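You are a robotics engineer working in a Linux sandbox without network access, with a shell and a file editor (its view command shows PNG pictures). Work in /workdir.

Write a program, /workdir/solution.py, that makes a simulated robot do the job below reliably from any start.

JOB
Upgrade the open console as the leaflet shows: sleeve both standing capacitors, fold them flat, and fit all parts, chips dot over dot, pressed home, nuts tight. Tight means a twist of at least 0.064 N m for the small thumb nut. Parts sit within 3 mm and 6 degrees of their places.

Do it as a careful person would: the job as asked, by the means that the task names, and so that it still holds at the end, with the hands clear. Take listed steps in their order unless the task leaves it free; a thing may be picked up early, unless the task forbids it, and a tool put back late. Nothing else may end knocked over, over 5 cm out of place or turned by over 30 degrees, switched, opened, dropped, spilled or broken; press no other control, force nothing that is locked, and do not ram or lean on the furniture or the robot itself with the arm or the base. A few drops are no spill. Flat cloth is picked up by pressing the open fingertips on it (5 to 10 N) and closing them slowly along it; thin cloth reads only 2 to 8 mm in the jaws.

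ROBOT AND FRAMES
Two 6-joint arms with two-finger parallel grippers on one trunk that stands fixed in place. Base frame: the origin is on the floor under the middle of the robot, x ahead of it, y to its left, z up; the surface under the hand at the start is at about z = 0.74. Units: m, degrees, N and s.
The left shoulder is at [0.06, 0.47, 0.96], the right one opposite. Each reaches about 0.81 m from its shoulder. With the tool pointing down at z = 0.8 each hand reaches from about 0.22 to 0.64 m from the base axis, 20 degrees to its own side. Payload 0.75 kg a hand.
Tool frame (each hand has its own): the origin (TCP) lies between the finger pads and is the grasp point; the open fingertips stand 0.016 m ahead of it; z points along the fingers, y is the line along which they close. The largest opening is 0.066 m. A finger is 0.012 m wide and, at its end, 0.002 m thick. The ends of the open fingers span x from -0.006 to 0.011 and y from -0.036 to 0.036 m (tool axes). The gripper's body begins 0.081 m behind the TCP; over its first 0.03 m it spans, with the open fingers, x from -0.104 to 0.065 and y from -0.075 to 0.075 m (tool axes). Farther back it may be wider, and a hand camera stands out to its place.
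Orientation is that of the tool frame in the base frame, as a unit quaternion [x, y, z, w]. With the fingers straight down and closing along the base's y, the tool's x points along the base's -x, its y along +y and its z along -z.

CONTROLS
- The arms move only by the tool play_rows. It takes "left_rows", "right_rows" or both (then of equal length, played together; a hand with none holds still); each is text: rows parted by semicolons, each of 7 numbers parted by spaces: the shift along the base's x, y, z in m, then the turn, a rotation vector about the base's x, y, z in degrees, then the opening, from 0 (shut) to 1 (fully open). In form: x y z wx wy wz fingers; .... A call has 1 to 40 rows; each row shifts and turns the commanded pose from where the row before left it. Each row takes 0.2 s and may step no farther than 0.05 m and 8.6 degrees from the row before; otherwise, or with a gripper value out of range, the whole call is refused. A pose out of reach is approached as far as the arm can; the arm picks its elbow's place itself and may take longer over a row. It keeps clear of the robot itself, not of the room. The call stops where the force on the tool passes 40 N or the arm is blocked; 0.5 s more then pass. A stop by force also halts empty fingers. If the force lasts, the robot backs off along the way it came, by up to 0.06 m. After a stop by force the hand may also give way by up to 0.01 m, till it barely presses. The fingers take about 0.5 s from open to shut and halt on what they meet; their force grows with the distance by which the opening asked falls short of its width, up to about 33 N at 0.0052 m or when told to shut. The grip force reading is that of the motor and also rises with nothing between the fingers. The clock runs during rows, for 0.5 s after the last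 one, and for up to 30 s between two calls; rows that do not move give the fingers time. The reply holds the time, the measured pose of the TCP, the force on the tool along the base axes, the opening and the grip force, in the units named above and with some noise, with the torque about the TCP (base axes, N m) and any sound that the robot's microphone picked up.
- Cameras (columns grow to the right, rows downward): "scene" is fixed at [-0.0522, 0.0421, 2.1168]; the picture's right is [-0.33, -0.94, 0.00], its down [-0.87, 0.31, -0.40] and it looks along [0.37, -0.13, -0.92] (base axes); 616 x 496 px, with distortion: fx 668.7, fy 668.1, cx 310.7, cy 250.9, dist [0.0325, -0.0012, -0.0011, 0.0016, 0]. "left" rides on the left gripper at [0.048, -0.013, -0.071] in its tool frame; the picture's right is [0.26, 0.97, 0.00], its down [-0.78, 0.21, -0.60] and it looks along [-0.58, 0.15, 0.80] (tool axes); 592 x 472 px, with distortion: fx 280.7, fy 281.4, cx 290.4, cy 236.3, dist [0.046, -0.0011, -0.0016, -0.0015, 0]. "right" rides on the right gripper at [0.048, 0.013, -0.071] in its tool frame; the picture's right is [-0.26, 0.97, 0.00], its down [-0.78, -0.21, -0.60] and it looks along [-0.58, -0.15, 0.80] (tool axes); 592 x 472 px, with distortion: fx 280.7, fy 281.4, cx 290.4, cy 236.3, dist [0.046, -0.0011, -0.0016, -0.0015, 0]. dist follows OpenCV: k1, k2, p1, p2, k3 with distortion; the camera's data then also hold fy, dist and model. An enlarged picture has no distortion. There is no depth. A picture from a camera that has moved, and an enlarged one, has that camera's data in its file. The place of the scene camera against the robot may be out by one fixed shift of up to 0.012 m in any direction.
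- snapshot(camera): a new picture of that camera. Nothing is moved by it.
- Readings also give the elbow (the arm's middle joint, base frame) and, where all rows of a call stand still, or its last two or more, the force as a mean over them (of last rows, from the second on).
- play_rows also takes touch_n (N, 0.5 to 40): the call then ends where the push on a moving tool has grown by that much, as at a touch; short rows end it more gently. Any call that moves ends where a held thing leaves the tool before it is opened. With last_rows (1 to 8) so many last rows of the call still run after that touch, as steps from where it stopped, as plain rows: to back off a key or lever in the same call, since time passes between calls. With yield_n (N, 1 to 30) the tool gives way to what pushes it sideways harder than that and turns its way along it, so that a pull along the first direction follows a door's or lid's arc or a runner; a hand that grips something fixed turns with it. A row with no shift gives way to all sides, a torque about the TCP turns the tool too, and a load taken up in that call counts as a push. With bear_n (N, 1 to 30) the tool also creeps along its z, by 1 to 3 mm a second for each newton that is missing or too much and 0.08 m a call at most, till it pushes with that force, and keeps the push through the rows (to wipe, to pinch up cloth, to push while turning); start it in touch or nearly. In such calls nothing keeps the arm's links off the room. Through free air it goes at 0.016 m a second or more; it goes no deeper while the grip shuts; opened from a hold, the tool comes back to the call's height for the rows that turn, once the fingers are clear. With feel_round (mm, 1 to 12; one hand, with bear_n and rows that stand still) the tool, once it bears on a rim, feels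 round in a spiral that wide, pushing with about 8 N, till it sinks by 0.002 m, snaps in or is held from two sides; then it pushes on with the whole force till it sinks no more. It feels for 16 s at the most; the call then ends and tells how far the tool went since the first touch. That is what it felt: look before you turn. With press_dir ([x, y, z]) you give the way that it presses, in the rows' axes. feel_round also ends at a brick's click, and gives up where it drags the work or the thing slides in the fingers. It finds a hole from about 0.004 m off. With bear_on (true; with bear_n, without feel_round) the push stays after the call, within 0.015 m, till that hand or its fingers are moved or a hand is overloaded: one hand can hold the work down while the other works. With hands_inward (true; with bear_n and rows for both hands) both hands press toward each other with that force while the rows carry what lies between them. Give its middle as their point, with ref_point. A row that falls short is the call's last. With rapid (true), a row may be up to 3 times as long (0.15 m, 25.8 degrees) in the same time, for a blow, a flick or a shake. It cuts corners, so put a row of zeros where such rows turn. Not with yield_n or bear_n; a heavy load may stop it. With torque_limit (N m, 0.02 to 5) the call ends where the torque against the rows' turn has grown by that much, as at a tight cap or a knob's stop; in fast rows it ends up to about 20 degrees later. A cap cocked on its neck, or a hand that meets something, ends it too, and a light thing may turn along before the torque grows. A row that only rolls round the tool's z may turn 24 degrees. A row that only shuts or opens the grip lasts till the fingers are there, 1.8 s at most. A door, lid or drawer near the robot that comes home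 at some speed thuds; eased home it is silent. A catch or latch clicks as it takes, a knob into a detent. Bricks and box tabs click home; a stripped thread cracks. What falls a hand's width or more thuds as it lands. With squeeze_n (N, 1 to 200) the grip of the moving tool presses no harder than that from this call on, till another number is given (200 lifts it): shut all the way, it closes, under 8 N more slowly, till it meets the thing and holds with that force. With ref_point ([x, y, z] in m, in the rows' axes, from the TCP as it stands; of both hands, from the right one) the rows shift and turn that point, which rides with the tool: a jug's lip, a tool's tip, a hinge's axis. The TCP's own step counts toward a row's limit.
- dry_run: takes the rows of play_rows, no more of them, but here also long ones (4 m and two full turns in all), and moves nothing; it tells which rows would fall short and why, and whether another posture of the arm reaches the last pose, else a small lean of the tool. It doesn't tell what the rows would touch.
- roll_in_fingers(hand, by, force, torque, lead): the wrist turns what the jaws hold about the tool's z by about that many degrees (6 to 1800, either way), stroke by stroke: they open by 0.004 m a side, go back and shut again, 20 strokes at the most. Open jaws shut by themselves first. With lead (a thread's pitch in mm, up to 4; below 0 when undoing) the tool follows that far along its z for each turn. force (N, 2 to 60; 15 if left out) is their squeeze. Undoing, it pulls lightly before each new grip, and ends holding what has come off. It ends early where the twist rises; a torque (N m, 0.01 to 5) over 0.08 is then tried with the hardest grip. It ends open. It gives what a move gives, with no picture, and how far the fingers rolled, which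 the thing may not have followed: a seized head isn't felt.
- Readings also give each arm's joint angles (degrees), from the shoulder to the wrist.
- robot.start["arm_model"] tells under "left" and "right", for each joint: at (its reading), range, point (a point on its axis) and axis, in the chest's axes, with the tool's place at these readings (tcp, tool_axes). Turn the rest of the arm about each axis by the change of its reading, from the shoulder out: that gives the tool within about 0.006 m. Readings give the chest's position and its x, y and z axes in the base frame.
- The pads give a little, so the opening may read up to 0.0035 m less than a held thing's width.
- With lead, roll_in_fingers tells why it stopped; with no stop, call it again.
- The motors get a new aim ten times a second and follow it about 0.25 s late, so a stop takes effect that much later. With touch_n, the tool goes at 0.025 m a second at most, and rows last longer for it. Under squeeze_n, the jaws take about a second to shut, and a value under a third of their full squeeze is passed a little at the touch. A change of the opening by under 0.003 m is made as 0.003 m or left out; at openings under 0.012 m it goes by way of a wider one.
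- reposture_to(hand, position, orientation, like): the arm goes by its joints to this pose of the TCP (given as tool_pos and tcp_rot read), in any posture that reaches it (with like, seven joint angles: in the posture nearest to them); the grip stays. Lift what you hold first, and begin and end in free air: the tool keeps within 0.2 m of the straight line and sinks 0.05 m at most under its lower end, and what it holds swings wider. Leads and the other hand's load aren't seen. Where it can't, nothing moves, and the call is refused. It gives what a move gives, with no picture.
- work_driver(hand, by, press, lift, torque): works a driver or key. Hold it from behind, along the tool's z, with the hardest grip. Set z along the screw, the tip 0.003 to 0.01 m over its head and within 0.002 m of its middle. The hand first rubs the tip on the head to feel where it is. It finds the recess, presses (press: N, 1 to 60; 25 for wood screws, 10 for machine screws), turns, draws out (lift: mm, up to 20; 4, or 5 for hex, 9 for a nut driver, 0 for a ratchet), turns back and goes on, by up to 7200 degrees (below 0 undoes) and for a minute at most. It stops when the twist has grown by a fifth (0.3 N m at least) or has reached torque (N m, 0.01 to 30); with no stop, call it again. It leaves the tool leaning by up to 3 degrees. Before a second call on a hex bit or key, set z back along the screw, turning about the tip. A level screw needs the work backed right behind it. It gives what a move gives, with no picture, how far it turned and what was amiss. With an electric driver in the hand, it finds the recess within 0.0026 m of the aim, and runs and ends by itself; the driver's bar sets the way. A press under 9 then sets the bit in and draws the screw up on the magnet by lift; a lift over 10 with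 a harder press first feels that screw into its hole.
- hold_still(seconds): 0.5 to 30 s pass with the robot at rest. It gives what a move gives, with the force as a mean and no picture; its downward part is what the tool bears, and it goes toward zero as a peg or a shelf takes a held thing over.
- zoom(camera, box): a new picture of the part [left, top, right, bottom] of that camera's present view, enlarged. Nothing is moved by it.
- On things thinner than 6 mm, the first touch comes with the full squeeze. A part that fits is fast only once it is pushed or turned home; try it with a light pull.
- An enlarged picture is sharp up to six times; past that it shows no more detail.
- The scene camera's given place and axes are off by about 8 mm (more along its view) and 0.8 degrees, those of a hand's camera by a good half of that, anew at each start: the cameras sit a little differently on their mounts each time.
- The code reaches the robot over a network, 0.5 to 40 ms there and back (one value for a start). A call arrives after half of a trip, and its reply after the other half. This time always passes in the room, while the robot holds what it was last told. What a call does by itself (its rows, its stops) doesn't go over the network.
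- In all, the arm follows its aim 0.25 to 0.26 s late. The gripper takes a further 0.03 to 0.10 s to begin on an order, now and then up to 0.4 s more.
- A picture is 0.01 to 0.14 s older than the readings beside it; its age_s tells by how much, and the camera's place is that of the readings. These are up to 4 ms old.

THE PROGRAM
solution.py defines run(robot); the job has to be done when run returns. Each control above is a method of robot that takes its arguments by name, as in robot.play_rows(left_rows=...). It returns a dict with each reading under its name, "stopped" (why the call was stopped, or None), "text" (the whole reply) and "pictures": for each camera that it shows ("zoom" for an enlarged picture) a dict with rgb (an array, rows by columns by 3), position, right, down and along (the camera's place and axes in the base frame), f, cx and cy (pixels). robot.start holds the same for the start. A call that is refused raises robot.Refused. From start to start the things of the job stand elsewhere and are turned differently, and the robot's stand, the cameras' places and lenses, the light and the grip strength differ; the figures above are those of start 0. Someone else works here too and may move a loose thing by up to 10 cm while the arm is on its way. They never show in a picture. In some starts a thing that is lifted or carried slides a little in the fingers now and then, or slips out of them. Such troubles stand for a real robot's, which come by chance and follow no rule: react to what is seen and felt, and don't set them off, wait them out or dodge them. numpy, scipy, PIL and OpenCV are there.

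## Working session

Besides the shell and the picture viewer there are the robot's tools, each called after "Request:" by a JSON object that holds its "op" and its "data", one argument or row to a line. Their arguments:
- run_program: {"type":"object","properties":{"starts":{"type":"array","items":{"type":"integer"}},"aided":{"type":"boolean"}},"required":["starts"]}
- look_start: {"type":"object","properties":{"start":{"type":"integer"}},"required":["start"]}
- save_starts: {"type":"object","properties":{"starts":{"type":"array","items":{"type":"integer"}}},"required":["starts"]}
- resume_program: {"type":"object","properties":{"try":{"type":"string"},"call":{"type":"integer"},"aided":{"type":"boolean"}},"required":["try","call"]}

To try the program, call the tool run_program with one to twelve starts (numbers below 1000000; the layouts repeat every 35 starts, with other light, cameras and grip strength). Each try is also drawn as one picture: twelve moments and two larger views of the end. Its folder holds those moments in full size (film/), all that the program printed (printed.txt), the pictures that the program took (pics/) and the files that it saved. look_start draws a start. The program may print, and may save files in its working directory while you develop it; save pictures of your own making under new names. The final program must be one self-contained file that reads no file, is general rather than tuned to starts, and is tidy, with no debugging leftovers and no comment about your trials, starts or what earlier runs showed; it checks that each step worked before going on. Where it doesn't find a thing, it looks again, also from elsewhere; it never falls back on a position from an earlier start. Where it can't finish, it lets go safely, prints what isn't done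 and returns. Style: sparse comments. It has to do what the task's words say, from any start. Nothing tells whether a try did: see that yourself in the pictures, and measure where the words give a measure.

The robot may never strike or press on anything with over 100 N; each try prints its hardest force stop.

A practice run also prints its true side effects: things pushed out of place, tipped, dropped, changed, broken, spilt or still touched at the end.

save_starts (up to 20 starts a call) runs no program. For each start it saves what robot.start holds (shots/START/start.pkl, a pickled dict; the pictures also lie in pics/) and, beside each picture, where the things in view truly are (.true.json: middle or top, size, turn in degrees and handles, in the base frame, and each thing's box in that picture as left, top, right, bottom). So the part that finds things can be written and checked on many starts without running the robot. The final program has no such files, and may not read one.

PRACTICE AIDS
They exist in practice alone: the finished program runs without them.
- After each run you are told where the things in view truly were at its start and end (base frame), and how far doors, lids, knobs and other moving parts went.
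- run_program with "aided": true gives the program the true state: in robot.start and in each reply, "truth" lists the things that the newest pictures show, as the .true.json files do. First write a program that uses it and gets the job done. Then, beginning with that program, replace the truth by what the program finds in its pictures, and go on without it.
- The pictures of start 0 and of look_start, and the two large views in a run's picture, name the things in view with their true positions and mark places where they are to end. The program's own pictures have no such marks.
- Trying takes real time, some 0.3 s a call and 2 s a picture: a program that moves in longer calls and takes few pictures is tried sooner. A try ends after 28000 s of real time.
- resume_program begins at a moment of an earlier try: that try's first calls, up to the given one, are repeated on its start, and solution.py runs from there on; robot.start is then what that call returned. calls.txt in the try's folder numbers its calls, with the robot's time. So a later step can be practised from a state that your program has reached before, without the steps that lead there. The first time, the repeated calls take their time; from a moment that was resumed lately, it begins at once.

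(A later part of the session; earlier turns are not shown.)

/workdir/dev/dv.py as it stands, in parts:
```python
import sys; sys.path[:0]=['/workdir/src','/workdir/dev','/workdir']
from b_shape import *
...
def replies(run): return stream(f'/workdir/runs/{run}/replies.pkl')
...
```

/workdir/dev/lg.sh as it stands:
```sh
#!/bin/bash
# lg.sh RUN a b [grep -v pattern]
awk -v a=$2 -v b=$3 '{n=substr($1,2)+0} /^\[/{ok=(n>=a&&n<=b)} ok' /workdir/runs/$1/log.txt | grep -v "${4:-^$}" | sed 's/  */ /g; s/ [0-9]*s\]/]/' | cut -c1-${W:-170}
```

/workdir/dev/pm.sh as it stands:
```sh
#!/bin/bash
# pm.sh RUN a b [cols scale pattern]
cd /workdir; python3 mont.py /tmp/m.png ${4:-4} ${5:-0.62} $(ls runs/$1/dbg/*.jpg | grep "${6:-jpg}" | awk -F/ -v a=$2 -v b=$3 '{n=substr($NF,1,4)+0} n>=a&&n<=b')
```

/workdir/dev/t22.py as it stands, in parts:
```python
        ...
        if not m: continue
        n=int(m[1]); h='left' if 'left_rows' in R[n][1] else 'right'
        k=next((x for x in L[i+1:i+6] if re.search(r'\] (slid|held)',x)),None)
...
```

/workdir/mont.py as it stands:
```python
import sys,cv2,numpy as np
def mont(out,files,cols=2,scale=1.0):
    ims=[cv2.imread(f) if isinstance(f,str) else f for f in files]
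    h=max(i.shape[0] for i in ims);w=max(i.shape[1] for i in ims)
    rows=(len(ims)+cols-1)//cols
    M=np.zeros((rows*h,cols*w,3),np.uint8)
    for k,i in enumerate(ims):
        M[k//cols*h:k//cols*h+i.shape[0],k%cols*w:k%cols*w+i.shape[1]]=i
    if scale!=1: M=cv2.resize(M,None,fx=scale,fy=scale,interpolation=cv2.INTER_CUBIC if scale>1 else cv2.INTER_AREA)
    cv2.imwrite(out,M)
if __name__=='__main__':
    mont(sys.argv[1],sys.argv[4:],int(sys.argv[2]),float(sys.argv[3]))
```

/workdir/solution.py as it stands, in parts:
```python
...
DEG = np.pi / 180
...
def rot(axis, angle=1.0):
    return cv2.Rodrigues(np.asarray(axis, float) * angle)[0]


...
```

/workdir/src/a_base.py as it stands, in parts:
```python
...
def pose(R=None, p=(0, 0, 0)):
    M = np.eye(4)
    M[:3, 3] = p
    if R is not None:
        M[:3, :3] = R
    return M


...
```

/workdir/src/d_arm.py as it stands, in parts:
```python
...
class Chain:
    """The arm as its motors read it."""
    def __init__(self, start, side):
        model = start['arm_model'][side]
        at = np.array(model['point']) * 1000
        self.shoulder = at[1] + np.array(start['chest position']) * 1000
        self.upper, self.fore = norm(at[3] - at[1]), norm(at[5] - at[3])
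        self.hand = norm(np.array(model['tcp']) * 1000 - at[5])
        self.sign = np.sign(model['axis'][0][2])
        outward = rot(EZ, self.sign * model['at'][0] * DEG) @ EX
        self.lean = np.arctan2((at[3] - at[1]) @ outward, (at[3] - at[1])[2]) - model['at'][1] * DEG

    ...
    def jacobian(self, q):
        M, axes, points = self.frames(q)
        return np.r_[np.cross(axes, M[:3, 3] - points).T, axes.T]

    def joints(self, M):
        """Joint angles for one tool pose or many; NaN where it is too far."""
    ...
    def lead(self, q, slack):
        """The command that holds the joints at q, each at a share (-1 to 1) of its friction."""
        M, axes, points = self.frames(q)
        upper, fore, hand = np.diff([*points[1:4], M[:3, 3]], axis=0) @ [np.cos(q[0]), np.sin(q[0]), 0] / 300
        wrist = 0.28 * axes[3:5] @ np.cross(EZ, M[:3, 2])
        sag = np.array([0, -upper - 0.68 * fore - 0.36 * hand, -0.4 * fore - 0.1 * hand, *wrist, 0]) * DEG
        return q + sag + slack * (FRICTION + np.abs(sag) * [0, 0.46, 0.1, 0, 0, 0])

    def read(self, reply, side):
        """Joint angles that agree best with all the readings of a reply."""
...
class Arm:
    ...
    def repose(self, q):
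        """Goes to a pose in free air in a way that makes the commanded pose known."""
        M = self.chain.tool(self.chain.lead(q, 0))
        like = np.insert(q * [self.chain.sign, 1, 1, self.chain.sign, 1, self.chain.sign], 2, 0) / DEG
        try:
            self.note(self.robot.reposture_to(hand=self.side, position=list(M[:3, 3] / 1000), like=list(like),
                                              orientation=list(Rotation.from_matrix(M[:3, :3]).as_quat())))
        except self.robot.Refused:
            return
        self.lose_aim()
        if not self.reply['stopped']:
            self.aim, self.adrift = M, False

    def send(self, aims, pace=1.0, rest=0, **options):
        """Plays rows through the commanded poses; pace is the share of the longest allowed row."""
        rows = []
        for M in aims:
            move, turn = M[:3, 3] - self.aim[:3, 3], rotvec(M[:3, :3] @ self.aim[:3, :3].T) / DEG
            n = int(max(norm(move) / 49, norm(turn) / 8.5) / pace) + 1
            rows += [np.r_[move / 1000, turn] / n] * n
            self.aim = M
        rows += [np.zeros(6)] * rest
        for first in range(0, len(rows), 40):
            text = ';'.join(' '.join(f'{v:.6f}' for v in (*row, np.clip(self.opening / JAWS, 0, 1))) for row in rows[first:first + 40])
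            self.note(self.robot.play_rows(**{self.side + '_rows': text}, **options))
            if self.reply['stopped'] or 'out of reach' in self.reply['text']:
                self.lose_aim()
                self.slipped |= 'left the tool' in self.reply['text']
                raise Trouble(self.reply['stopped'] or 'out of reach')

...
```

```bash
cd /workdir; cat > dev/t37.py <<'E'
import sys; sys.path[:0]=['/workdir/dev','/workdir/src']
from dv import *
from d_arm import *
import pickle
for run in sys.argv[1:]:
    R=replies(run);st=R[0][3];ch={s:Chain(st,s) for s in('left','right')};aim={};print('==',run)
    for n,name,kw,r in R[1:]:
        if name=='reposture_to':
            aim[kw['hand']]=pose(Ro.from_quat(kw['orientation']).as_matrix(),np.array(kw['position'])*1000)
        if name!='play_rows': continue
        h='left' if 'left_rows' in kw else 'right'
        rows=np.array([[float(x) for x in s.split()] for s in kw[h+'_rows'].split(';')])
        if aim.get(h) is None: continue
        M=aim[h]
        for row in rows: M=pose(rot(row[3:6]*DEG)@M[:3,:3],M[:3,3]+row[:3]*1000)
        aim[h]=M
        if r['stopped'] or 'out of reach' in r['text']: aim[h]=None;continue
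        turn=rows[:,3:6].sum(0)
        if abs(turn[2])>250 and kw.get('rapid') is None or abs(turn[2])>250:
            q=ch[h].read(r,h);c=ch[h].joints(M);mid=ch[h].lead(q,0)
            J=ch[h].jacobian(q);e=c-mid;e[5]=0
            print(n,h[0],'open' if rows[-1,6]>.1 else 'grip',len(rows),'e',(c-mid)/DEG,'tip',(J@e)[:3], 'q',np.round(q/DEG))
E
python3 dev/t37.py 013_start15 013_start14 013_start5 013_start13 013_start1| cut -c1-160
```

```text
== 013_start15
330 l open 39 e [ 0.13  0.76 -0.18 -0.06 -0.28 -0.16] tip [ 0.5   0.63 -4.97] q [-39.  31. 100.   1.  51. -96.]
1520 r open 40 e [ 0.08 -1.75  1.03  0.01 -0.71 -0.35] tip [ 0.08  1.63 12.81] q [  49.   50.   53.   -6.   65. -142.]
1529 r grip 16 e [ 0.05  0.37 -0.23 -0.09 -0.59  0.13] tip [ 1.12  1.88 -2.12] q [ 49.  54.  55.  -6.  60. 150.]
1531 r open 16 e [-0.12 -0.15 -0.44  0.15  0.5  -0.69] tip [1.27 0.11 3.63] q [  49.   53.   56.   -6.   59. -149.]
1537 r grip 16 e [ 0.07 -0.02 -0.49 -0.29 -0.55  0.22] tip [2.97 3.39 3.43] q [ 49.  54.  56.  -5.  60. 149.]
1539 r open 16 e [-0.07 -0.74  0.16  0.08  0.   -0.56] tip [1.15 0.66 6.81] q [  49.   53.   56.   -6.   59. -150.]
1545 r grip 16 e [-0.03  0.02 -0.17 -0.1  -0.68  0.19] tip [2.41 2.05 1.24] q [ 49.  53.  55.  -6.  60. 149.]
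1547 r open 16 e [-0.21 -0.87 -0.1   0.08  0.15 -0.57] tip [3.08 0.57 9.47] q [  50.   53.   57.   -6.   59. -150.]
1554 r grip 16 e [-0.09  0.   -0.83  0.18 -0.55 -0.43] tip [4.14 4.4  4.97] q [ 49.  53.  56.  -6.  59. 150.]
1556 r open 16 e [-0.11 -0.82 -0.06  0.11  0.   -0.46] tip [2.27 1.43 8.93] q [  49.   53.   56.   -6.   59. -150.]
1572 r open 39 e [ 0.21  1.67  0.19 -0.16 -0.23  0.32] tip [ -3.92  -1.91 -18.34] q [  49.   51.   55.   -6.   62. -150.]
1581 r grip 16 e [-0.02  0.14 -0.05 -0.13 -0.8   0.27] tip [ 2.07  1.64 -0.62] q [ 49.  54.  55.  -6.  60. 150.]
1583 r open 16 e [ 0.04 -0.33  0.15 -0.01 -0.09 -0.32] tip [0.02 0.66 2.68] q [  49.   54.   55.   -6.   59. -149.]
1597 r open 40 e [ 0.11  1.16  0.55 -0.29 -0.55 -0.34] tip [ -2.18  -1.94 -15.03] q [  52.   48.   57.  -14.   59. -142.]
1613 r open 40 e [ 0.16  1.12  0.59 -0.26 -0.49 -0.04] tip [ -2.75  -1.7  -14.82] q [  52.   48.   57.  -13.   59. -135.]
1661 r open 39 e [ 0.04  1.24  0.37  0.18 -0.34 -0.31] tip [ -3.15  -2.2  -14.59] q [  50.   49.   61.   -6.   59. -149.]
== 013_start14
23 r open 40 e [ 0.23 -1.38  0.43 -0.22 -0.02 -0.06] tip [-1.16  1.   10.76] q [  44.   36.   72.   -7.   63. -155.]
411 l grip 40 e [ 0.03  1.32 -0.27  0.01 -0.44 -0.14] tip [ -0.22   0.86 -12.14] q [ -47.   57.   46.   -5.   71. -131.]
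605 r grip 15 e [ 0.08  0.25  0.44 -0.28 -0.47  0.34] tip [-0.84 -0.61 -4.7 ] q [ 49.  57.  48. -16.  65. 149.]
612 r open 40 e [-0.04 -1.02 -0.36  0.02  0.31 -0.18] tip [ 2.13  1.56 12.62] q [  45.   51.   51.   -3.   67. -150.]
621 r grip 16 e [ 0.13  0.24 -0.41 -0.06  0.04  0.14] tip [ 0.05  1.72 -0.19] q [ 45.  55.  52.  -3.  62. 150.]
623 r open 16 e [ 0.08  0.02 -0.5   0.04  0.26 -0.23] tip [0.41 1.81 2.47] q [  45.   55.   52.   -4.   62. -150.]
629 r grip 16 e [ 0.08  0.16 -0.37 -0.11  0.3   0.48] tip [-0.07  0.56  0.18] q [ 45.  55.  52.  -3.  62. 150.]
631 r open 16 e [ 0.01 -0.03 -0.49  0.16  0.02 -0.31] tip [1.27 2.15 3.06] q [  45.   55.   52.   -4.   62. -150.]
637 r grip 16 e [ 0.15  0.45 -0.77 -0.04 -0.42 -0.01] tip [ 1.83  3.92 -0.03] q [ 45.  55.  52.  -3.  62. 150.]
639 r open 16 e [-0.01  0.02 -0.45  0.16  0.14 -0.29] tip [0.88 1.46 2.19] q [  45.   55.   52.   -4.   62. -150.]
646 r grip 16 e [-0.02  0.49 -0.6   0.1  -0.07  0.23] tip [ 1.21  1.35 -1.75] q [ 45.  55.  52.  -4.  62. 150.]
648 r open 16 e [-0.02 -0.17 -0.29 -0.05  0.22 -0.16] tip [1.09 0.56 3.3 ] q [  45.   55.   52.   -4.   62. -150.]
654 r grip 16 e [ 0.04  0.28 -0.51 -0.02 -0.46  0.15] tip [2.07 2.6  0.2 ] q [ 45.  55.  52.  -4.  62. 150.]
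656 r open 16 e [-0.02 -0.28 -0.29  0.06  0.22 -0.32] tip [1.03 1.01 4.39] q [  45.   55.   52.   -4.   62. -150.]
662 r grip 16 e [-0.    0.28 -0.62 -0.    0.11  0.5 ] tip [1.36 1.28 0.43] q [ 45.  55.  52.  -3.  62. 149.]
664 r open 16 e [-0.02 -0.35 -0.18  0.17  0.09 -0.41] tip [0.84 1.31 4.59] q [  45.   55.   52.   -4.   62. -150.]
702 r grip 15 e [ 0.01  0.36 -0.62  0.13 -0.11  0.17] tip [ 1.84  2.09 -0.37] q [ 38.  50.  61.  -4.  69. 150.]
712 r open 40 e [ 0.01  1.15 -0.44 -0.01  0.26 -0.32] tip [-0.84 -0.57 -8.69] q [  38.   46.   60.   -3.   74. -149.]
720 r grip 16 e [ 0.1   0.47 -0.86  0.05  0.21  0.38] tip [ 1.33  2.47 -0.34] q [ 38.  50.  61.  -4.  70. 150.]
722 r open 16 e [ 0.05 -0.37 -0.6  -0.01  0.33 -0.05] tip [2.19 2.31 6.39] q [  38.   50.   61.   -4.   69. -150.]
730 r grip 16 e [ 0.16 -0.01 -0.91  0.23  0.27  0.42] tip [1.71 4.22 4.49] q [ 38.  50.  61.  -4.  69. 150.]
732 r open 16 e [ 0.04 -0.6  -0.09 -0.08  0.16 -0.23] tip [1.2  1.12 6.25] q [  38.   50.   60.   -3.   69. -150.]
739 r grip 16 e [ 0.15  0.4  -0.97  0.28  0.31  0.35] tip [0.92 3.7  0.9 ] q [ 38.  50.  61.  -4.  70. 150.]
741 r open 16 e [ 0.04 -0.36 -0.16  0.09  0.28 -0.5 ] tip [0.28 1.02 4.18] q [  38.   50.   61.   -4.   70. -150.]
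748 r grip 16 e [ 0.16  0.33 -0.82  0.02  0.31 -0.03] tip [0.94 2.73 0.87] q [ 38.  50.  61.  -4.  70. 150.]
750 r open 16 e [ 0.02 -0.18 -0.34 -0.09  0.3  -0.22] tip [1.07 0.72 3.45] q [  38.   50.   61.   -3.   70. -150.]
756 r grip 16 e [ 0.25  0.38 -0.79  0.11  0.19  0.23] tip [0.32 3.72 0.21] q [ 38.  50.  61.  -4.  70. 150.]
758 r open 16 e [ 0.08 -0.32  0.09  0.    0.04 -0.52] tip [-0.26  0.79  2.61] q [  38.   50.   60.   -4.   70. -150.]
764 r grip 16 e [ 0.18  0.4  -0.59  0.11  0.04  0.44] tip [ 0.28  2.83 -0.92] q [ 38.  50.  60.  -4.  70. 149.]
766 r open 16 e [-0.02 -0.01 -0.39  0.06  0.3  -0.24] tip [0.82 0.63 1.98] q [  38.   50.   60.   -4.   70. -150.]
== 013_start5
46 l open 40 e [-0.07 -1.34  0.23 -0.16 -0.12  0.43] tip [-0.08 -1.96 12.18] q [-54.  38.  73.   9.  50. 136.]
691 r open 40 e [ 0.09  1.39 -0.13 -0.01 -0.05 -0.11] tip [ -2.37  -1.19 -13.5 ] q [  46.   49.   60.    4.   60. -150.]
700 r grip 16 e [ 0.03  0.25 -0.62  0.08 -0.35 -0.01] tip [2.24 3.07 1.12] q [ 46.  51.  59.   4.  59. 150.]
702 r open 16 e [-0.13 -0.59 -0.13  0.29  0.12 -0.4 ] tip [1.72 1.07 6.74] q [  46.   51.   60.    4.   58. -149.]
708 r grip 16 e [-0.01  0.13 -0.51 -0.   -0.41  0.19] tip [2.67 2.54 1.76] q [ 46.  51.  59.   4.  59. 150.]
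710 r open 16 e [-0.04 -0.61 -0.46 -0.09  0.34  0.04] tip [2.51 1.65 8.62] q [  46.   51.   60.    4.   58. -150.]
718 r grip 16 e [ 0.02  0.14 -0.44  0.1  -0.53  0.27] tip [2.29 2.95 1.46] q [ 46.  51.  58.   4.  59. 150.]
720 r open 16 e [ 0.05 -0.72  0.06  0.17  0.04 -0.31] tip [0.3  1.81 7.13] q [  46.   51.   59.    4.   58. -150.]
726 r grip 16 e [-0.02  0.32 -0.5  -0.13 -0.51  0.15] tip [ 2.86  1.99 -0.21] q [ 46.  51.  58.   4.  59. 150.]
728 r open 16 e [ 0.07 -0.45 -0.29 -0.01  0.35  0.  ] tip [0.54 1.63 6.08] q [  46.   51.   59.    4.   58. -150.]
734 r grip 16 e [ 0.06  0.32 -0.49 -0.19 -0.5   0.48] tip [ 2.37  2.34 -0.27] q [ 46.  51.  58.   4.  60. 149.]
736 r open 16 e [ 0.04 -0.46 -0.29  0.01  0.27  0.01] tip [0.91 1.68 6.25] q [  46.   51.   59.    4.   59. -150.]
742 r grip 16 e [-0.06  0.43 -0.69 -0.16  0.08  0.51] tip [ 2.25  0.75 -0.69] q [ 46.  51.  58.   4.  59. 150.]
744 r open 16 e [ 0.13 -0.32 -0.17 -0.02  0.31 -0.25] tip [-0.44  1.38  4.06] q [  46.   51.   58.    4.   59. -150.]
816 r grip 14 e [ 0.09  0.17 -0.01  0.06 -0.38  0.2 ] tip [ 0.07  1.37 -1.5 ] q [ 39.  48.  63.   5.  68. 150.]
823 r open 40 e [ 0.08  1.01  0.14 -0.    0.06 -0.42] tip [ -2.76  -1.28 -10.23] q [  39.   44.   63.    4.   73. -149.]
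831 r grip 16 e [-0.12 -0.17  0.23 -0.15  0.11  0.47] tip [ 0.08 -1.95  0.42] q [ 39.  48.  64.   4.  67. 150.]
833 r open 16 e [ 0.05  0.15 -0.03  0.12  0.02 -0.21] tip [-0.76  0.47 -1.21] q [  39.   48.   63.    4.   68. -150.]
839 r grip 16 e [ 0.03 -0.17  0.08 -0.04  0.27  0.41] tip [-0.82 -0.48  1.22] q [ 39.  48.  65.   4.  67. 149.]
841 r open 16 e [ 0.03  0.07  0.02  0.06  0.09 -0.21] tip [-0.78 -0.01 -0.79] q [  39.   48.   64.    4.   68. -150.]
847 r grip 16 e [-0.09 -0.21  0.01  0.04 -0.27  0.67] tip [1.61 0.43 1.96] q [ 39.  48.  65.   4.  67. 149.]
849 r open 16 e [ 0.03 -0.03  0.08 -0.07 -0.02 -0.1 ] tip [-0.26 -0.17 -0.11] q [  39.   48.   64.    4.   67. -150.]
856 r grip 16 e [-0.06 -0.18 -0.17 -0.07 -0.12  0.6 ] tip [1.97 0.6  2.53] q [ 39.  47.  66.   4.  67. 149.]
858 r open 16 e [ 0.02 -0.36  0.04  0.09 -0.12 -0.05] tip [0.64 1.07 3.2 ] q [  39.   47.   66.    4.   67. -150.]
864 r grip 16 e [ 0.1  -0.05 -0.26  0.19 -0.23  0.26] tip [0.88 2.66 1.71] q [ 39.  47.  66.   4.  67. 150.]
866 r open 16 e [ 0.07 -0.43  0.26 -0.07 -0.24 -0.27] tip [0.17 0.65 2.73] q [  39.   47.   66.    4.   67. -150.]
873 r grip 16 e [ 0.01 -0.15 -0.19  0.07 -0.42 -0.01] tip [2.1  2.05 2.31] q [ 39.  47.  66.   4.  67. 150.]
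875 r open 16 e [-0.04 -0.42 -0.06 -0.04 -0.01 -0.11] tip [1.49 0.54 4.2 ] q [  39.   47.   66.    4.   67. -150.]
== 013_start13
1015 r open 40 e [ 0.1  -1.32  0.26  0.09 -0.26 -0.61] tip [ 0.66  2.54 12.34] q [  46.   48.   55.    3.   66. -141.]
1023 r grip 16 e [ 0.1   0.03 -0.22 -0.02 -0.67  0.26] tip [1.67 3.03 1.33] q [ 46.  53.  57.   3.  61. 150.]
1025 r open 16 e [-0.14 -0.46  0.11  0.13 -0.23 -0.48] tip [1.83 0.38 4.31] q [  46.   52.   57.    3.   60. -149.]
1031 r grip 16 e [-0.05 -0.11 -0.15  0.06 -0.8   0.13] tip [2.93 2.48 2.46] q [ 46.  52.  57.   3.  61. 150.]
1033 r open 16 e [-0.08 -0.58 -0.31  0.06  0.23 -0.15] tip [2.17 1.35 7.64] q [  46.   52.   58.    3.   60. -150.]
1039 r grip 16 e [-0.02 -0.25  0.1  -0.03 -0.93  0.15] tip [2.64 2.15 2.66] q [ 46.  52.  56.   3.  61. 150.]
1041 r open 16 e [ 0.03 -0.83  0.13 -0.   -0.14 -0.22] tip [1.24 1.7  7.94] q [  46.   52.   57.    3.   60. -150.]
1049 r grip 16 e [ 0.05 -0.01 -0.18 -0.06 -0.34  0.48] tip [1.26 1.69 1.31] q [ 46.  52.  57.   3.  61. 150.]
1051 r open 16 e [ 0.05 -0.43 -0.17 -0.18 -0.02 -0.12] tip [1.46 1.51 5.43] q [  46.   52.   57.    3.   60. -150.]
1057 r grip 16 e [-0.05 -0.03 -0.12  0.02 -0.33  0.35] tip [1.62 0.98 1.17] q [ 46.  52.  57.   3.  60. 150.]
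1059 r open 16 e [ 0.05 -0.41  0.09 -0.02 -0.29  0.15] tip [0.79 1.5  3.93] q [  46.   52.   57.    3.   60. -150.]
1067 r grip 16 e [ 0.03  0.19 -0.18  0.02 -0.69  0.48] tip [ 1.73  2.19 -0.47] q [ 46.  52.  57.   3.  61. 150.]
1069 r open 16 e [ 0.06 -0.25 -0.03  0.07 -0.05 -0.09] tip [0.11 1.29 2.78] q [  46.   52.   57.    3.   60. -150.]
1187 r grip 16 e [ 0.15 -0.38 -0.03  0.15 -0.22  0.3 ] tip [0.32 2.72 3.74] q [ 39.  49.  63.   4.  69. 150.]
1189 r open 16 e [ 0.23  0.   -0.21  0.03  0.13 -0.38] tip [-0.96  2.17  1.  ] q [  39.   49.   62.    4.   69. -150.]
1195 r grip 16 e [ 0.07 -0.54  0.12 -0.02  0.07  0.36] tip [0.12 0.81 4.52] q [ 39.  48.  64.   4.  67. 150.]
1197 r open 16 e [ 0.19 -0.2   0.05 -0.11  0.06 -0.1 ] tip [-0.91  1.13  1.65] q [  39.   48.   63.    4.   68. -150.]
1204 r grip 16 e [ 0.04 -0.36 -0.11 -0.14 -0.18  0.56] tip [1.76 1.35 3.84] q [ 39.  48.  65.   4.  67. 149.]
1206 r open 16 e [ 0.19 -0.15 -0.43  0.    0.37 -0.11] tip [-0.07  2.31  3.52] q [  39.   48.   64.    4.   68. -150.]
1214 r grip 16 e [-0.02 -0.09 -0.19 -0.23 -0.42  0.75] tip [2.73 0.97 1.63] q [ 39.  48.  65.   4.  68. 149.]
1216 r open 16 e [ 0.19 -0.24 -0.26  0.04  0.19  0.  ] tip [-0.15  2.35  3.52] q [  39.   48.   65.    4.   68. -150.]
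1222 r grip 16 e [ 0.16  0.01 -0.43  0.19 -0.12  0.5 ] tip [0.83 3.36 2.  ] q [ 39.  47.  66.   3.  67. 150.]
1224 r open 16 e [ 0.24 -0.51 -0.03 -0.09  0.25  0.1 ] tip [-0.73  1.91  4.88] q [  39.   47.   66.    4.   67. -150.]
1230 r grip 16 e [ 0.03 -0.03 -0.06 -0.2  -0.22  0.61] tip [1.09 0.41 0.46] q [ 39.  47.  65.   4.  68. 150.]
1232 r open 16 e [ 0.1  -0.48  0.1   0.11 -0.02 -0.03] tip [-0.17  1.49  4.02] q [  39.   47.   66.    3.   68. -150.]
== 013_start1
849 r grip 14 e [ 0.13  0.01 -0.15 -0.13 -0.09  0.35] tip [-0.12  1.55  0.84] q [ 53.  55.  52. -18.  63. 150.]
856 r open 40 e [-0.09 -1.44  0.7  -0.08 -0.33 -0.21] tip [ 1.36 -0.16 11.2 ] q [  49.   50.   54.   -5.   66. -150.]
864 r grip 16 e [ 0.08  0.08  0.23  0.22 -0.91  0.13] tip [-0.11  2.42 -1.62] q [ 49.  54.  55.  -5.  61. 150.]
866 r open 16 e [-0.03 -0.49  0.55 -0.06 -0.4  -0.46] tip [ 0.28 -0.32  2.3 ] q [  49.   54.   55.   -5.   61. -150.]
872 r grip 16 e [ 0.06 -0.01 -0.09  0.07 -0.8  -0.  ] tip [1.45 3.05 1.12] q [ 49.  54.  55.  -5.  61. 150.]
874 r open 16 e [-0.17 -0.79  0.68  0.   -0.54 -0.36] tip [ 1.68 -0.69  4.82] q [  49.   54.   55.   -5.   60. -150.]
881 r grip 16 e [ 0.11 -0.19  0.12  0.08 -0.92  0.06] tip [0.92 3.29 1.9 ] q [ 48.  54.  55.  -5.  61. 150.]
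883 r open 16 e [-0.15 -0.83  0.23  0.04 -0.09 -0.15] tip [2.04 0.15 7.47] q [  49.   53.   56.   -5.   60. -150.]
889 r grip 16 e [-0.03 -0.39  0.39  0.07 -0.68  0.23] tip [0.93 1.06 2.25] q [ 49.  54.  54.  -5.  61. 150.]
891 r open 16 e [-0.   -0.68  0.62  0.01 -0.44 -0.16] tip [0.1  0.24 3.94] q [  49.   54.   54.   -5.   61. -150.]
897 r grip 16 e [ 0.02 -0.33  0.5   0.18 -0.54  0.35] tip [-0.49  0.77  0.97] q [ 49.  54.  54.  -5.  61. 150.]
899 r open 16 e [-0.03 -0.61  0.71 -0.06 -0.36  0.06] tip [-0.09 -0.85  2.56] q [  49.   54.   54.   -5.   61. -150.]
905 r grip 16 e [ 0.   -0.49  0.25  0.13 -0.57  0.15] tip [0.98 1.88 4.  ] q [ 49.  54.  55.  -5.  61. 150.]
907 r open 16 e [-0.13 -0.75  0.39  0.09 -0.15 -0.08] tip [ 1.18 -0.19  5.72] q [  49.   54.   55.   -5.   61. -150.]
945 r grip 14 e [-0.02  0.16  0.21  0.08 -0.36  0.5 ] tip [-0.31 -0.16 -2.57] q [ 41.  49.  63.  -3.  70. 150.]
952 r open 40 e [-0.08 -0.85  0.09 -0.04 -0.04 -0.46] tip [1.59 0.28 7.5 ] q [  42.   43.   65.   -4.   72. -149.]
960 r grip 16 e [-0.11  0.45 -0.69  0.09 -0.01  0.15] tip [ 2.36  1.17 -0.94] q [ 42.  48.  65.  -5.  67. 150.]
962 r open 16 e [-0.16 -0.34 -0.02  0.07 -0.12 -0.75] tip [1.94 0.04 3.33] q [  42.   48.   65.   -5.   67. -149.]
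969 r grip 16 e [ 0.18  0.22 -0.56  0.38 -0.09  0.1 ] tip [0.12 4.01 0.51] q [ 42.  48.  65.  -5.  67. 149.]
971 r open 16 e [-0.12 -0.56 -0.09  0.05 -0.15 -0.27] tip [2.52 0.97 5.62] q [  42.   48.   65.   -4.   67. -150.]
979 r grip 16 e [ 0.11 -0.01 -0.16  0.28  0.29  0.33] tip [-1.37  1.36  0.77] q [ 42.  48.  64.  -5.  67. 149.]
981 r open 16 e [-0.09  0.03 -0.11  0.08 -0.21 -0.56] tip [1.31 0.42 0.24] q [  42.   48.   64.   -4.   68. -150.]
987 r grip 16 e [ 0.12 -0.11 -0.5   0.1  -0.38  0.01] tip [2.3  4.13 3.4 ] q [ 42.  49.  65.  -4.  68. 150.]
989 r open 16 e [-0.16 -0.13 -0.19 -0.05 -0.15 -0.41] tip [2.51 0.04 2.14] q [  42.   49.   64.   -4.   68. -150.]
995 r grip 16 e [ 0.03  0.61 -0.75  0.18 -0.16  0.27] tip [ 1.64  2.67 -2.12] q [ 42.  48.  65.  -5.  67. 150.]
997 r open 16 e [-0.1  -0.26 -0.18  0.07 -0.05 -0.27] tip [1.84 0.76 3.28] q [  42.   48.   66.   -5.   67. -150.]
1003 r grip 16 e [ 0.22  0.44 -0.61  0.12 -0.17  0.42] tip [ 0.42  3.71 -1.21] q [ 42.  48.  65.  -4.  67. 149.]
1005 r open 16 e [-0.1  -0.27 -0.11  0.21 -0.05 -0.73] tip [1.31 0.79 3.  ] q [  42.   48.   65.   -5.   67. -149.]
1548 l open 40 e [ 0.19  1.33 -0.83 -0.19  0.2   1.58] tip [ 1.79  0.8  -9.2 ] q [-31.  42.  66.  13.  50. 103.]
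```

```bash
cd /workdir; for r in 13 5 14 6 8 3 1 7; do grep "twist\|stroke 1800\|STEP [89]" runs/013_start$r/log.txt | awk '/twist/{printf "%d:%s ", $4, $5} /STEP|stroke/{printf "\n"}' | grep . | cut -c1-420; done; W=190 dev/lg.sh 013_start13 285 430 'descend' | head -n 100
```

```text
-138:0.0 -126:0.09 -114:0.1 -102:0.15 -102:0.13 -90:0.14 -90:0.14 -78:0.08 -66:-0.07 -55:0.2 -55:0.13 
-138:0.02 -125:0.03 -114:0.05 -102:0.05 -90:0.06 -78:0.04 -66:0.06 -54:0.08 -42:0.05 -30:0.03 -18:0.02 -6:0.04 5:0.06 17:0.08 29:0.1 40:0.16 40:0.2 53:0.06 65:-0.03 76:0.22 76:0.21 89:0.18 89:0.19 
-138:0.01 -126:0.04 -114:0.14 -114:0.11 -103:0.13 -91:0.17 -91:0.12 -78:0.09 -66:0.08 -55:0.19 -55:0.2 -42:0.11 -30:-0.01 -19:0.14 -18:0.09 
-138:0.28 -138:0.2 -126:0.17 -126:0.14 
-138:0.06 -126:-0.01 -114:-0.01 -102:0.04 -90:0.05 -78:0.14 -78:0.11 -66:0.1 -54:0.07 -42:0.06 -31:0.2 -30:0.2 -19:0.2 -19:0.18 
-139:0.17 -138:0.14 -126:0.21 -126:0.19 
-138:0.05 -126:0.0 -114:0.03 -102:0.08 -90:0.03 -78:0.02 -66:0.05 -54:0.03 -42:0.08 -30:0.15 -30:0.13 -18:0.13 -6:-0.01 5:0.19 5:0.14 17:0.18 17:0.17 29:0.12 41:-0.04 52:0.29 53:0.2 
-138:0.02 -126:0.03 -114:0.19 -114:0.21 -102:0.13 
-138:-0.02 -126:0.12 -115:0.22 -114:0.19 -102:0.11 -89:-0.1 -78:0.15 -78:0.07 -66:0.15 -66:0.12 
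-138:-0.02 -126:-0.01 -114:0.05 -102:0.07 -90:-0.02 -79:0.03 -66:0.03 -55:0.12 -43:0.14 -43:0.14 -31:0.28 -31:0.24 
-138:0.1 -127:0.24 -126:0.18 -114:0.14 -114:0.08 -102:0.08 -90:0.19 -90:0.18 
-138:0.01 -126:-0.02 -114:0.01 -102:0.03 -90:0.01 -78:-0.0 -66:0.07 -54:0.04 -43:0.11 -31:0.23 -31:0.19 -19:0.29 -19:0.23 
-138:0.03 -126:0.08 -114:0.08 -102:0.17 -102:0.13 -90:0.2 -90:0.17 
-138:0.05 -126:0.04 -114:-0.03 -102:0.01 -89:0.03 -77:0.0 -65:-0.01 -54:0.09 -42:0.14 -42:0.09 -31:0.26 -30:0.25 -18:0.21 -18:0.17 
-138:0.12 -126:0.2 -126:0.17 -115:0.25 -115:0.28 
-138:-0.04 -126:0.08 -114:0.05 -102:0.05 -90:0.13 -78:0.13 -67:0.2 -66:0.19 -54:0.1 -42:0.01 -30:0.14 -30:0.1 -18:0.15 -18:0.15 
-138:0.23 -138:0.15 -126:0.23 -126:0.18 
-138:0.04 -126:0.05 -114:0.0 -102:-0.0 -90:0.06 -78:-0.01 -66:-0.03 -54:0.04 -42:0.04 -30:0.09 -19:0.19 -18:0.07 -6:0.08 6:-0.0 17:0.26 17:0.23 29:0.19 29:0.14 
[285] feel 12.5 [ 1.62 -0.4 14.44] 0.0 3.0
[286] feel 8.5 [ 1.38 -0.39 12.57] 2.13 5.5
[287] feel 6.5 [ 0.21 -0.29 7.66] 0.0 4.3
[288] feel 2.5 [-0.16 -0.2 3.46] 0.0 4.6
[289] feel 0.5 [-0.06 -0.26 2.26] 0.0 3.2
[290] feel -1.5 [-0.03 -0.18 1.65] 1.39 5.1
[291] feel -3.5 [ 0.13 -0.46 1.73] 3.48 8.5
[292] feel -5.5 [ 0.36 -0.61 1.45] 5.19 10.7
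[293] sway 1 -5.5 [ 1.84 -0.86 1.15]
[293] left sleeve 1.15
[295] held 0.91 56.15 [-0.65 0.02 -0.19 -0.01 -4.8 -0.04] 8.0
[296] console 0.72 572.45 [ 0.52 -0.37 0.27 -0.11 -0.03 0. ]
[296] seen at [0.36 1.66 0.93]
[301] console 0.77 553.18 [-0.5 0.29 -0.02 -0.09 -0.11 -0.07]
[301] in place sleeve 0.72 [ 2.41 -0.4 0.39] 3.64 None
[301] STEP 1 sleeve True
[304] console 0.61 1135.16 [-0.13 -0.13 -0.25 -0.2 0.09 -0.16]
[308] folded [ 1.57 -1.52 -0.56] [ 1.8 -0.9 8.1] []
[312] console 0.56 1084.53 [-0.6 -0.15 -0.4 -0.13 0.1 0.08]
[312] fold [0.8 0.34 0.27 0.25 0.27 0.28] [-0.26 -0.44 1.78 -0. 0.01 -0. ]
[315] console 0.63 903.42 [ 0.35 -0.09 0.18 -0.13 0.18 -0.13]
[319] folded [-0.24 -0.05 -1.1 ] [-3. 3.6 6.8] []
[323] console 0.58 1162.05 [-0.6 -0.11 -0.39 -0.1 0.15 0.07]
[323] fold [0.64 0.21 0.2 0.18 0.26 0.15] [-0.39 -0.29 0.2 0. 0. -0. ]
[323] plan boot chip left final 1.57 0.53 0.29 0.75 tip [-0.79 0. 6.61] z [ 0.5 0. -0.87] y [0. 1. 0.]
[326] confirm boot chip 0.73 [ 0.72 0.09 -1.56 -0.14 -0.53 0.02] own 794.55 1.39 [('boot chip', 476), ('boot chip', 478)] False
[329] refit boot chip 0.63 [ 1.09 0.26 -0.5 -0.82 -0.42 -0.28]
[333] at grasp 1.34 [ 0.18 -0.45 -1.46]
[334] gripped 15.6 15.6 13.5
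[338] held 0.81 143.57 [ 0.26 0.47 -0.84 0.39 0.37 0.77] 15.6
[339] console 0.69 588.35 [ 0.75 -0.26 0.33 -0.14 0.09 -0.1 ]
[342] held 0.8 141.03 [ 0.26 0.46 -0.85 0.34 0.35 0.81] 15.6
[343] console 0.71 478.6 [-0.07 0.34 0.08 -0.04 0.04 0.05]
[348] feel 4.5 [ 0.22 -1.36 7.39] 2.25 4.1
[349] feel 2.5 [ 0.31 -1.37 5.49] 2.35 3.0
[350] feel 0.5 [ 0.32 -1.16 3.04] 0.0 2.4
[351] feel -1.5 [ 0.42 -1.18 1.95] 0.91 5.1
[352] feel -3.5 [ 0.55 -1.51 1.98] 2.94 7.5
[353] feel -5.5 [ 0.93 -1.69 1.88] 4.85 10.7
[353] left boot chip 1.88
[355] press 10 [-0.8 0.86 0.39] [ 4.4 -4.6 12.3] []
[356] press 18 [-1.26 1.29 0.28] [ 14.4 -19.7 18.3] []
[357] press 24 [-1.4 1.23 0.29] [ 10.9 -13.7 20.3] []
[363] console 0.66 522.2 [-0.42 -0.81 -0.36 -0.11 0.03 -0.23]
[363] in place boot chip 0.35 [0.73 1.34 0.17] 0.83 False
[367] console 0.8 715.55 [-0.04 -0.5 -0.28 -0.19 -0.1 0.11]
[367] in place boot chip 0.4 [1.38 0.52 0.85] 0.32 False
[370] console 0.81 573.36 [-0.23 0.1 -0.17 -0.08 -0.01 -0.03]
[370] in place boot chip 0.42 [1.98 2.58 0.28] 1.17 False
[373] study boot chip [423.07 -81.56 765. ] boot chip [418.69 -77.98 772.14] up 1.00 worth 688 like 0.97 True;
[373] plan boot chip right final 0.48 0.14 0.14 0.2 tip [0. 0. 4.8] z [ 0. 0. -1.] y [-0. -1. -0.]
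[376] confirm boot chip 0.74 [ 0.06 0.25 0.51 -0.15 0.81 0.41] own 623.94 0.97 [('boot chip', 244)] False
[379] refit boot chip 0.7 [-0.03 -0.11 0.09 -0.49 0.5 -0.04]
[383] at grasp 4.27 [ 0.35 -0.05 -0.7 ]
[384] gripped 15.6 15.6 12.7
[388] held 0.78 167.13 [-0.06 -0.11 0.12 0.21 -0.5 0.24] 15.6
[389] console 0.85 535.58 [ 0.3 0.38 0.12 0.12 -0.23 0.07]
[392] held 0.78 167.04 [-0.08 -0.11 0.16 0.1 -0.65 0.24] 15.6
[393] console 0.84 555.46 [ 0.19 -0.41 -0.33 -0.04 -0.22 -0.07]
[398] feel 4.5 [-0.29 0.21 3.11] 1.58 2.4
[399] feel 2.5 [0.03 0.62 2.57] 3.04 3.3
[400] feel 0.5 [0.15 0.33 1.4 ] 3.87 3.7
[400] left boot chip 1.4
[402] press 10 [ 0.11 -0.2 -0.73] [ 4.1 2.3 14.2] []
[403] press 18 [ 0.24 0.11 -1.5 ] [ 0.5 0.6 19.9] ['snap']
[407] STEP 2 boot chip True
[407] plan memory chip left final 0.83 0.21 0.2 0.42 tip [-0.12 0. 5.68] z [ 0.26 0. -0.97] y [0. 1. 0.]
[411] confirm memory chip 0.75 [ 0.73 0.42 -1.28 0.13 -0.19 0.11] own 864.55 1.59 [('memory chip', 291), ('memory chip', 515), ('memory chip', 515)] False
[414] refit memory chip 0.76 [ 0.54 -0.15 -0.56 -0.43 -0.63 -0.06]
[417] at grasp 2.15 [-0.88 2.51 -2.03]
[418] gripped 15.6 15.6 13.4
[422] held 0.81 147.25 [-0.64 0.34 -0.42 0.04 0.38 -0.17] 15.6
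[423] console 0.6 434.89 [-0.02 0.24 0.09 -0.09 -0.04 -0.13]
[426] held 0.8 147.69 [-0.66 0.33 -0.45 0.08 0.24 -0.14] 15.6
[427] console 0.6 417.0 [ 0.26 -0.34 -0.22 -0.05 0.02 -0.06]
```

```bash
cd /workdir; dev/pm.sh 013_start13 338 373 4 0.62; W=190 dev/lg.sh 013_start13 343 363 | head -n 30;  W=190 dev/lg.sh 013_start13 427 600 'descend' | grep -v "confirm\|refit\|at grasp\|gripped" | head -n 90
```

```text
[343] console 0.71 478.6 [-0.07 0.34 0.08 -0.04 0.04 0.05]
[345] descend 2.5 [-0.25 -0.58 1.31]
[346] descend 2.5 [-0.28 -0.45 1.02]
[347] descend 2.5 [-0.26 -0.62 0.64]
[348] feel 4.5 [ 0.22 -1.36 7.39] 2.25 4.1
[349] feel 2.5 [ 0.31 -1.37 5.49] 2.35 3.0
[350] feel 0.5 [ 0.32 -1.16 3.04] 0.0 2.4
[351] feel -1.5 [ 0.42 -1.18 1.95] 0.91 5.1
[352] feel -3.5 [ 0.55 -1.51 1.98] 2.94 7.5
[353] feel -5.5 [ 0.93 -1.69 1.88] 4.85 10.7
[353] left boot chip 1.88
[355] press 10 [-0.8 0.86 0.39] [ 4.4 -4.6 12.3] []
[356] press 18 [-1.26 1.29 0.28] [ 14.4 -19.7 18.3] []
[357] press 24 [-1.4 1.23 0.29] [ 10.9 -13.7 20.3] []
[363] console 0.66 522.2 [-0.42 -0.81 -0.36 -0.11 0.03 -0.23]
[363] in place boot chip 0.35 [0.73 1.34 0.17] 0.83 False
[427] console 0.6 417.0 [ 0.26 -0.34 -0.22 -0.05 0.02 -0.06]
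[432] feel 4.5 [-0.36 0.24 3.09] 0.0 1.2
[433] feel 2.5 [-0.46 0.25 3. ] 1.91 2.4
[434] feel 0.5 [-0.27 0.17 2.74] 3.64 5.4
[435] feel -1.5 [-0.07 -0.43 2.73] 5.63 7.9
[436] sway 1 -1.5 [ 0.05 -0.68 2.51]
[437] sway 2 -1.5 [-0.1 -0.27 2.59]
[437] left memory chip 2.59
[439] press 10 [-0.3 0.02 0.06] [ 9.3 -10.9 13. ] []
[440] press 18 [-0.39 0. 0.14] [ 0. 0.5 16.5] []
[441] press 24 [-0.34 0.17 0.33] [ 16.4 -20.9 23.5] []
[447] console 0.58 746.21 [-0.22 0.06 -0.1 -0.11 -0.04 0.13]
[447] in place memory chip 0.38 [0. 4.05 0.58] 0.66 True
[450] console 0.66 606.44 [ 0.36 -0.4 0.35 -0.01 -0.21 0.14]
[450] in place memory chip 0.36 [-4.98 0. 0.27] 0.63 False
[453] console 0.64 580.56 [ 0.11 -0.05 -0.33 -0.22 -0.14 -0.05]
[453] in place memory chip 0.38 [-5.33 -1.48 0.84] 1.39 False
[456] study memory chip [423.21 -24.2 765. ] memory chip [426.85 -30.27 771.32] up 1.00 worth 601 like 0.97 True;
[456] plan memory chip left final 2.15 0.7 0.69 0.76 tip [-10.13 0. 8. ] z [ 0.61 0. -0.79] y [0. 1. 0.]
[467] tight travel 60.29 [-1043.31 9.93]
[470] held 0.21 103.01 [ 2.2 0.2 0.31 -0.34 -0.2 -0.44] 15.2
[470] TROUBLE the memory chip has turned in the fingers
[475] held 0.25 102.97 [ 2.27 -0.14 1.07 0.04 1.57 -0.17] 15.2
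[481] plan memory chip right final 0.6 0.17 0.2 0.23 tip [0.05 0. 5.62] z [-0.13 0. -0.99] y [-0. -1. -0.]
[485] TROUBLE the memory chip does not lie as it seemed to
[488] study memory chip [426.85 -30.27 765. ] memory chip [428.91 -31.45 772. ] up 0.99 worth 327 like 0.56 True;
[488] plan memory chip left stage 5.06 0.19 0.1 0.14 tip [0. 0. 3.8] z [ 0. 0. -1.] y [0. 1. 0.]
[501] TROUBLE stopped in row 10 (left hand): the held thing left the tool; the commanded pose is now the measured one
[506] console 0.68 1508.45 [ 0. -0. 0.07 0.07 -0. 0. ]
[509] study memory chip [393.07 198.97 745. ] memory chip [394.49 198.97 748.02] up 1.00 worth 979 like 1.60 True;
[509] plan memory chip left final 4.94 2.49 1.4 1.05 tip [-11.9 0. 9.13] z [ 0.71 0. -0.71] y [0. 1. 0.]
[524] held 0.78 97.93 [-0.34 0.21 -0.44 0.64 0.25 3.12] 15.6
[525] console 0.5 731.22 [ 0.32 -1.17 -0.08 0.03 0.02 -0.16]
[528] held 0.8 97.77 [-0.36 0.26 -0.4 0.67 0.22 3.09] 15.6
[529] console 0.55 488.0 [-0.38 0.34 0.27 0.03 0.02 -0. ]
[534] feel 4.5 [ 1.09 -0.89 7.32] 1.65 6.2
[535] feel 2.5 [ 0.45 -0.71 5.73] 2.06 5.7
[536] feel 0.5 [ 0.37 -1.52 4.11] 2.44 6.1
[537] feel -1.5 [ 0.45 -1.45 3.77] 4.09 7.0
[538] sway 1 -1.5 [ 0.25 -0.86 0.6 ]
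[539] feel -3.5 [ 0.26 -0.86 0.59] 2.91 6.7
[540] feel -5.5 [ 0.32 -1.16 0.46] 4.79 8.6
[540] left memory chip 0.46
[542] press 10 [-0.29 0.02 0.09] [ 6.8 -6.9 13.1] []
[543] press 18 [-0.48 0.11 0.13] [ 7.4 -9.4 19.8] []
[544] press 24 [-0.57 0.52 0.06] [ 4.9 -7.4 23.3] []
[550] console 0.49 761.33 [ 0.1 0.07 -0.3 0.14 0.02 -0.03]
[550] in place memory chip 0.46 [-0.91 1.94 1.79] 3.45 True
[554] console 0.75 658.97 [-0.21 -0.09 0.22 -0.16 -0.04 0.11]
[558] feel 3 [1.4 0.64 5.52] 0.0 9.6
[559] feel 1 [1.76 1. 5.03] 1.51 10.8
[560] feel -1 [1.65 0.98 5.14] 3.62 8.2
[561] feel -3 [1.65 0.97 5.06] 5.54 9.2
[562] press 12 [-0.17 -0.24 -0.26] [-5. -6.1 13.1] []
[563] press 20 [-0.17 -0.56 -0.49] [13.1 16.1 22.6] []
[564] press 27 [-0.26 -0.74 -0.6 ] [-0.9 -0.6 24.1] []
[568] console 0.78 650.55 [ 0.11 -0.28 -0.26 -0.23 -0.06 0.03]
[568] in place memory chip 0.39 [-1.79 -3.49 1.97] 1.43 True
[571] console 0.74 743.97 [ 0.07 -0.31 -0.34 -0.22 -0.05 -0.01]
[571] in place memory chip 0.57 [-0.58 0.91 0.66] 3.28 False
[575] console 0.61 550.54 [-0.25 0.22 0.28 0.21 -0.29 0.08]
[575] in place memory chip 0.44 [-3.08 -3.84 -0.5 ] 1.96 True
[578] study memory chip [423.05 -23.52 765. ] memory chip [421.84 -27.63 771.99] up 1.00 worth 451 like 0.73 True;
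[578] plan memory chip right final 0.58 0.15 0.2 0.23 tip [0.05 0. 5.62] z [-0.13 0. -0.99] y [-0. -1. -0.]
[593] slid 0.5 0.62 [-1.21 0.03 0.1 0.97 7.69 1.06]
[593] held 0.62 151.32 [-0. 0. 0. 0. 0. 0.] 16.0
[594] console 0.82 452.59 [ 0.54 0.17 0.51 -0.01 -0.23 -0.03]
[597] held 0.69 146.24 [ 0.22 0.04 -0.45 0.74 0.88 -0.23] 15.6
[598] console 0.81 431.2 [ 0.25 -0.02 -0.28 -0.05 -0.28 -0.03]
```

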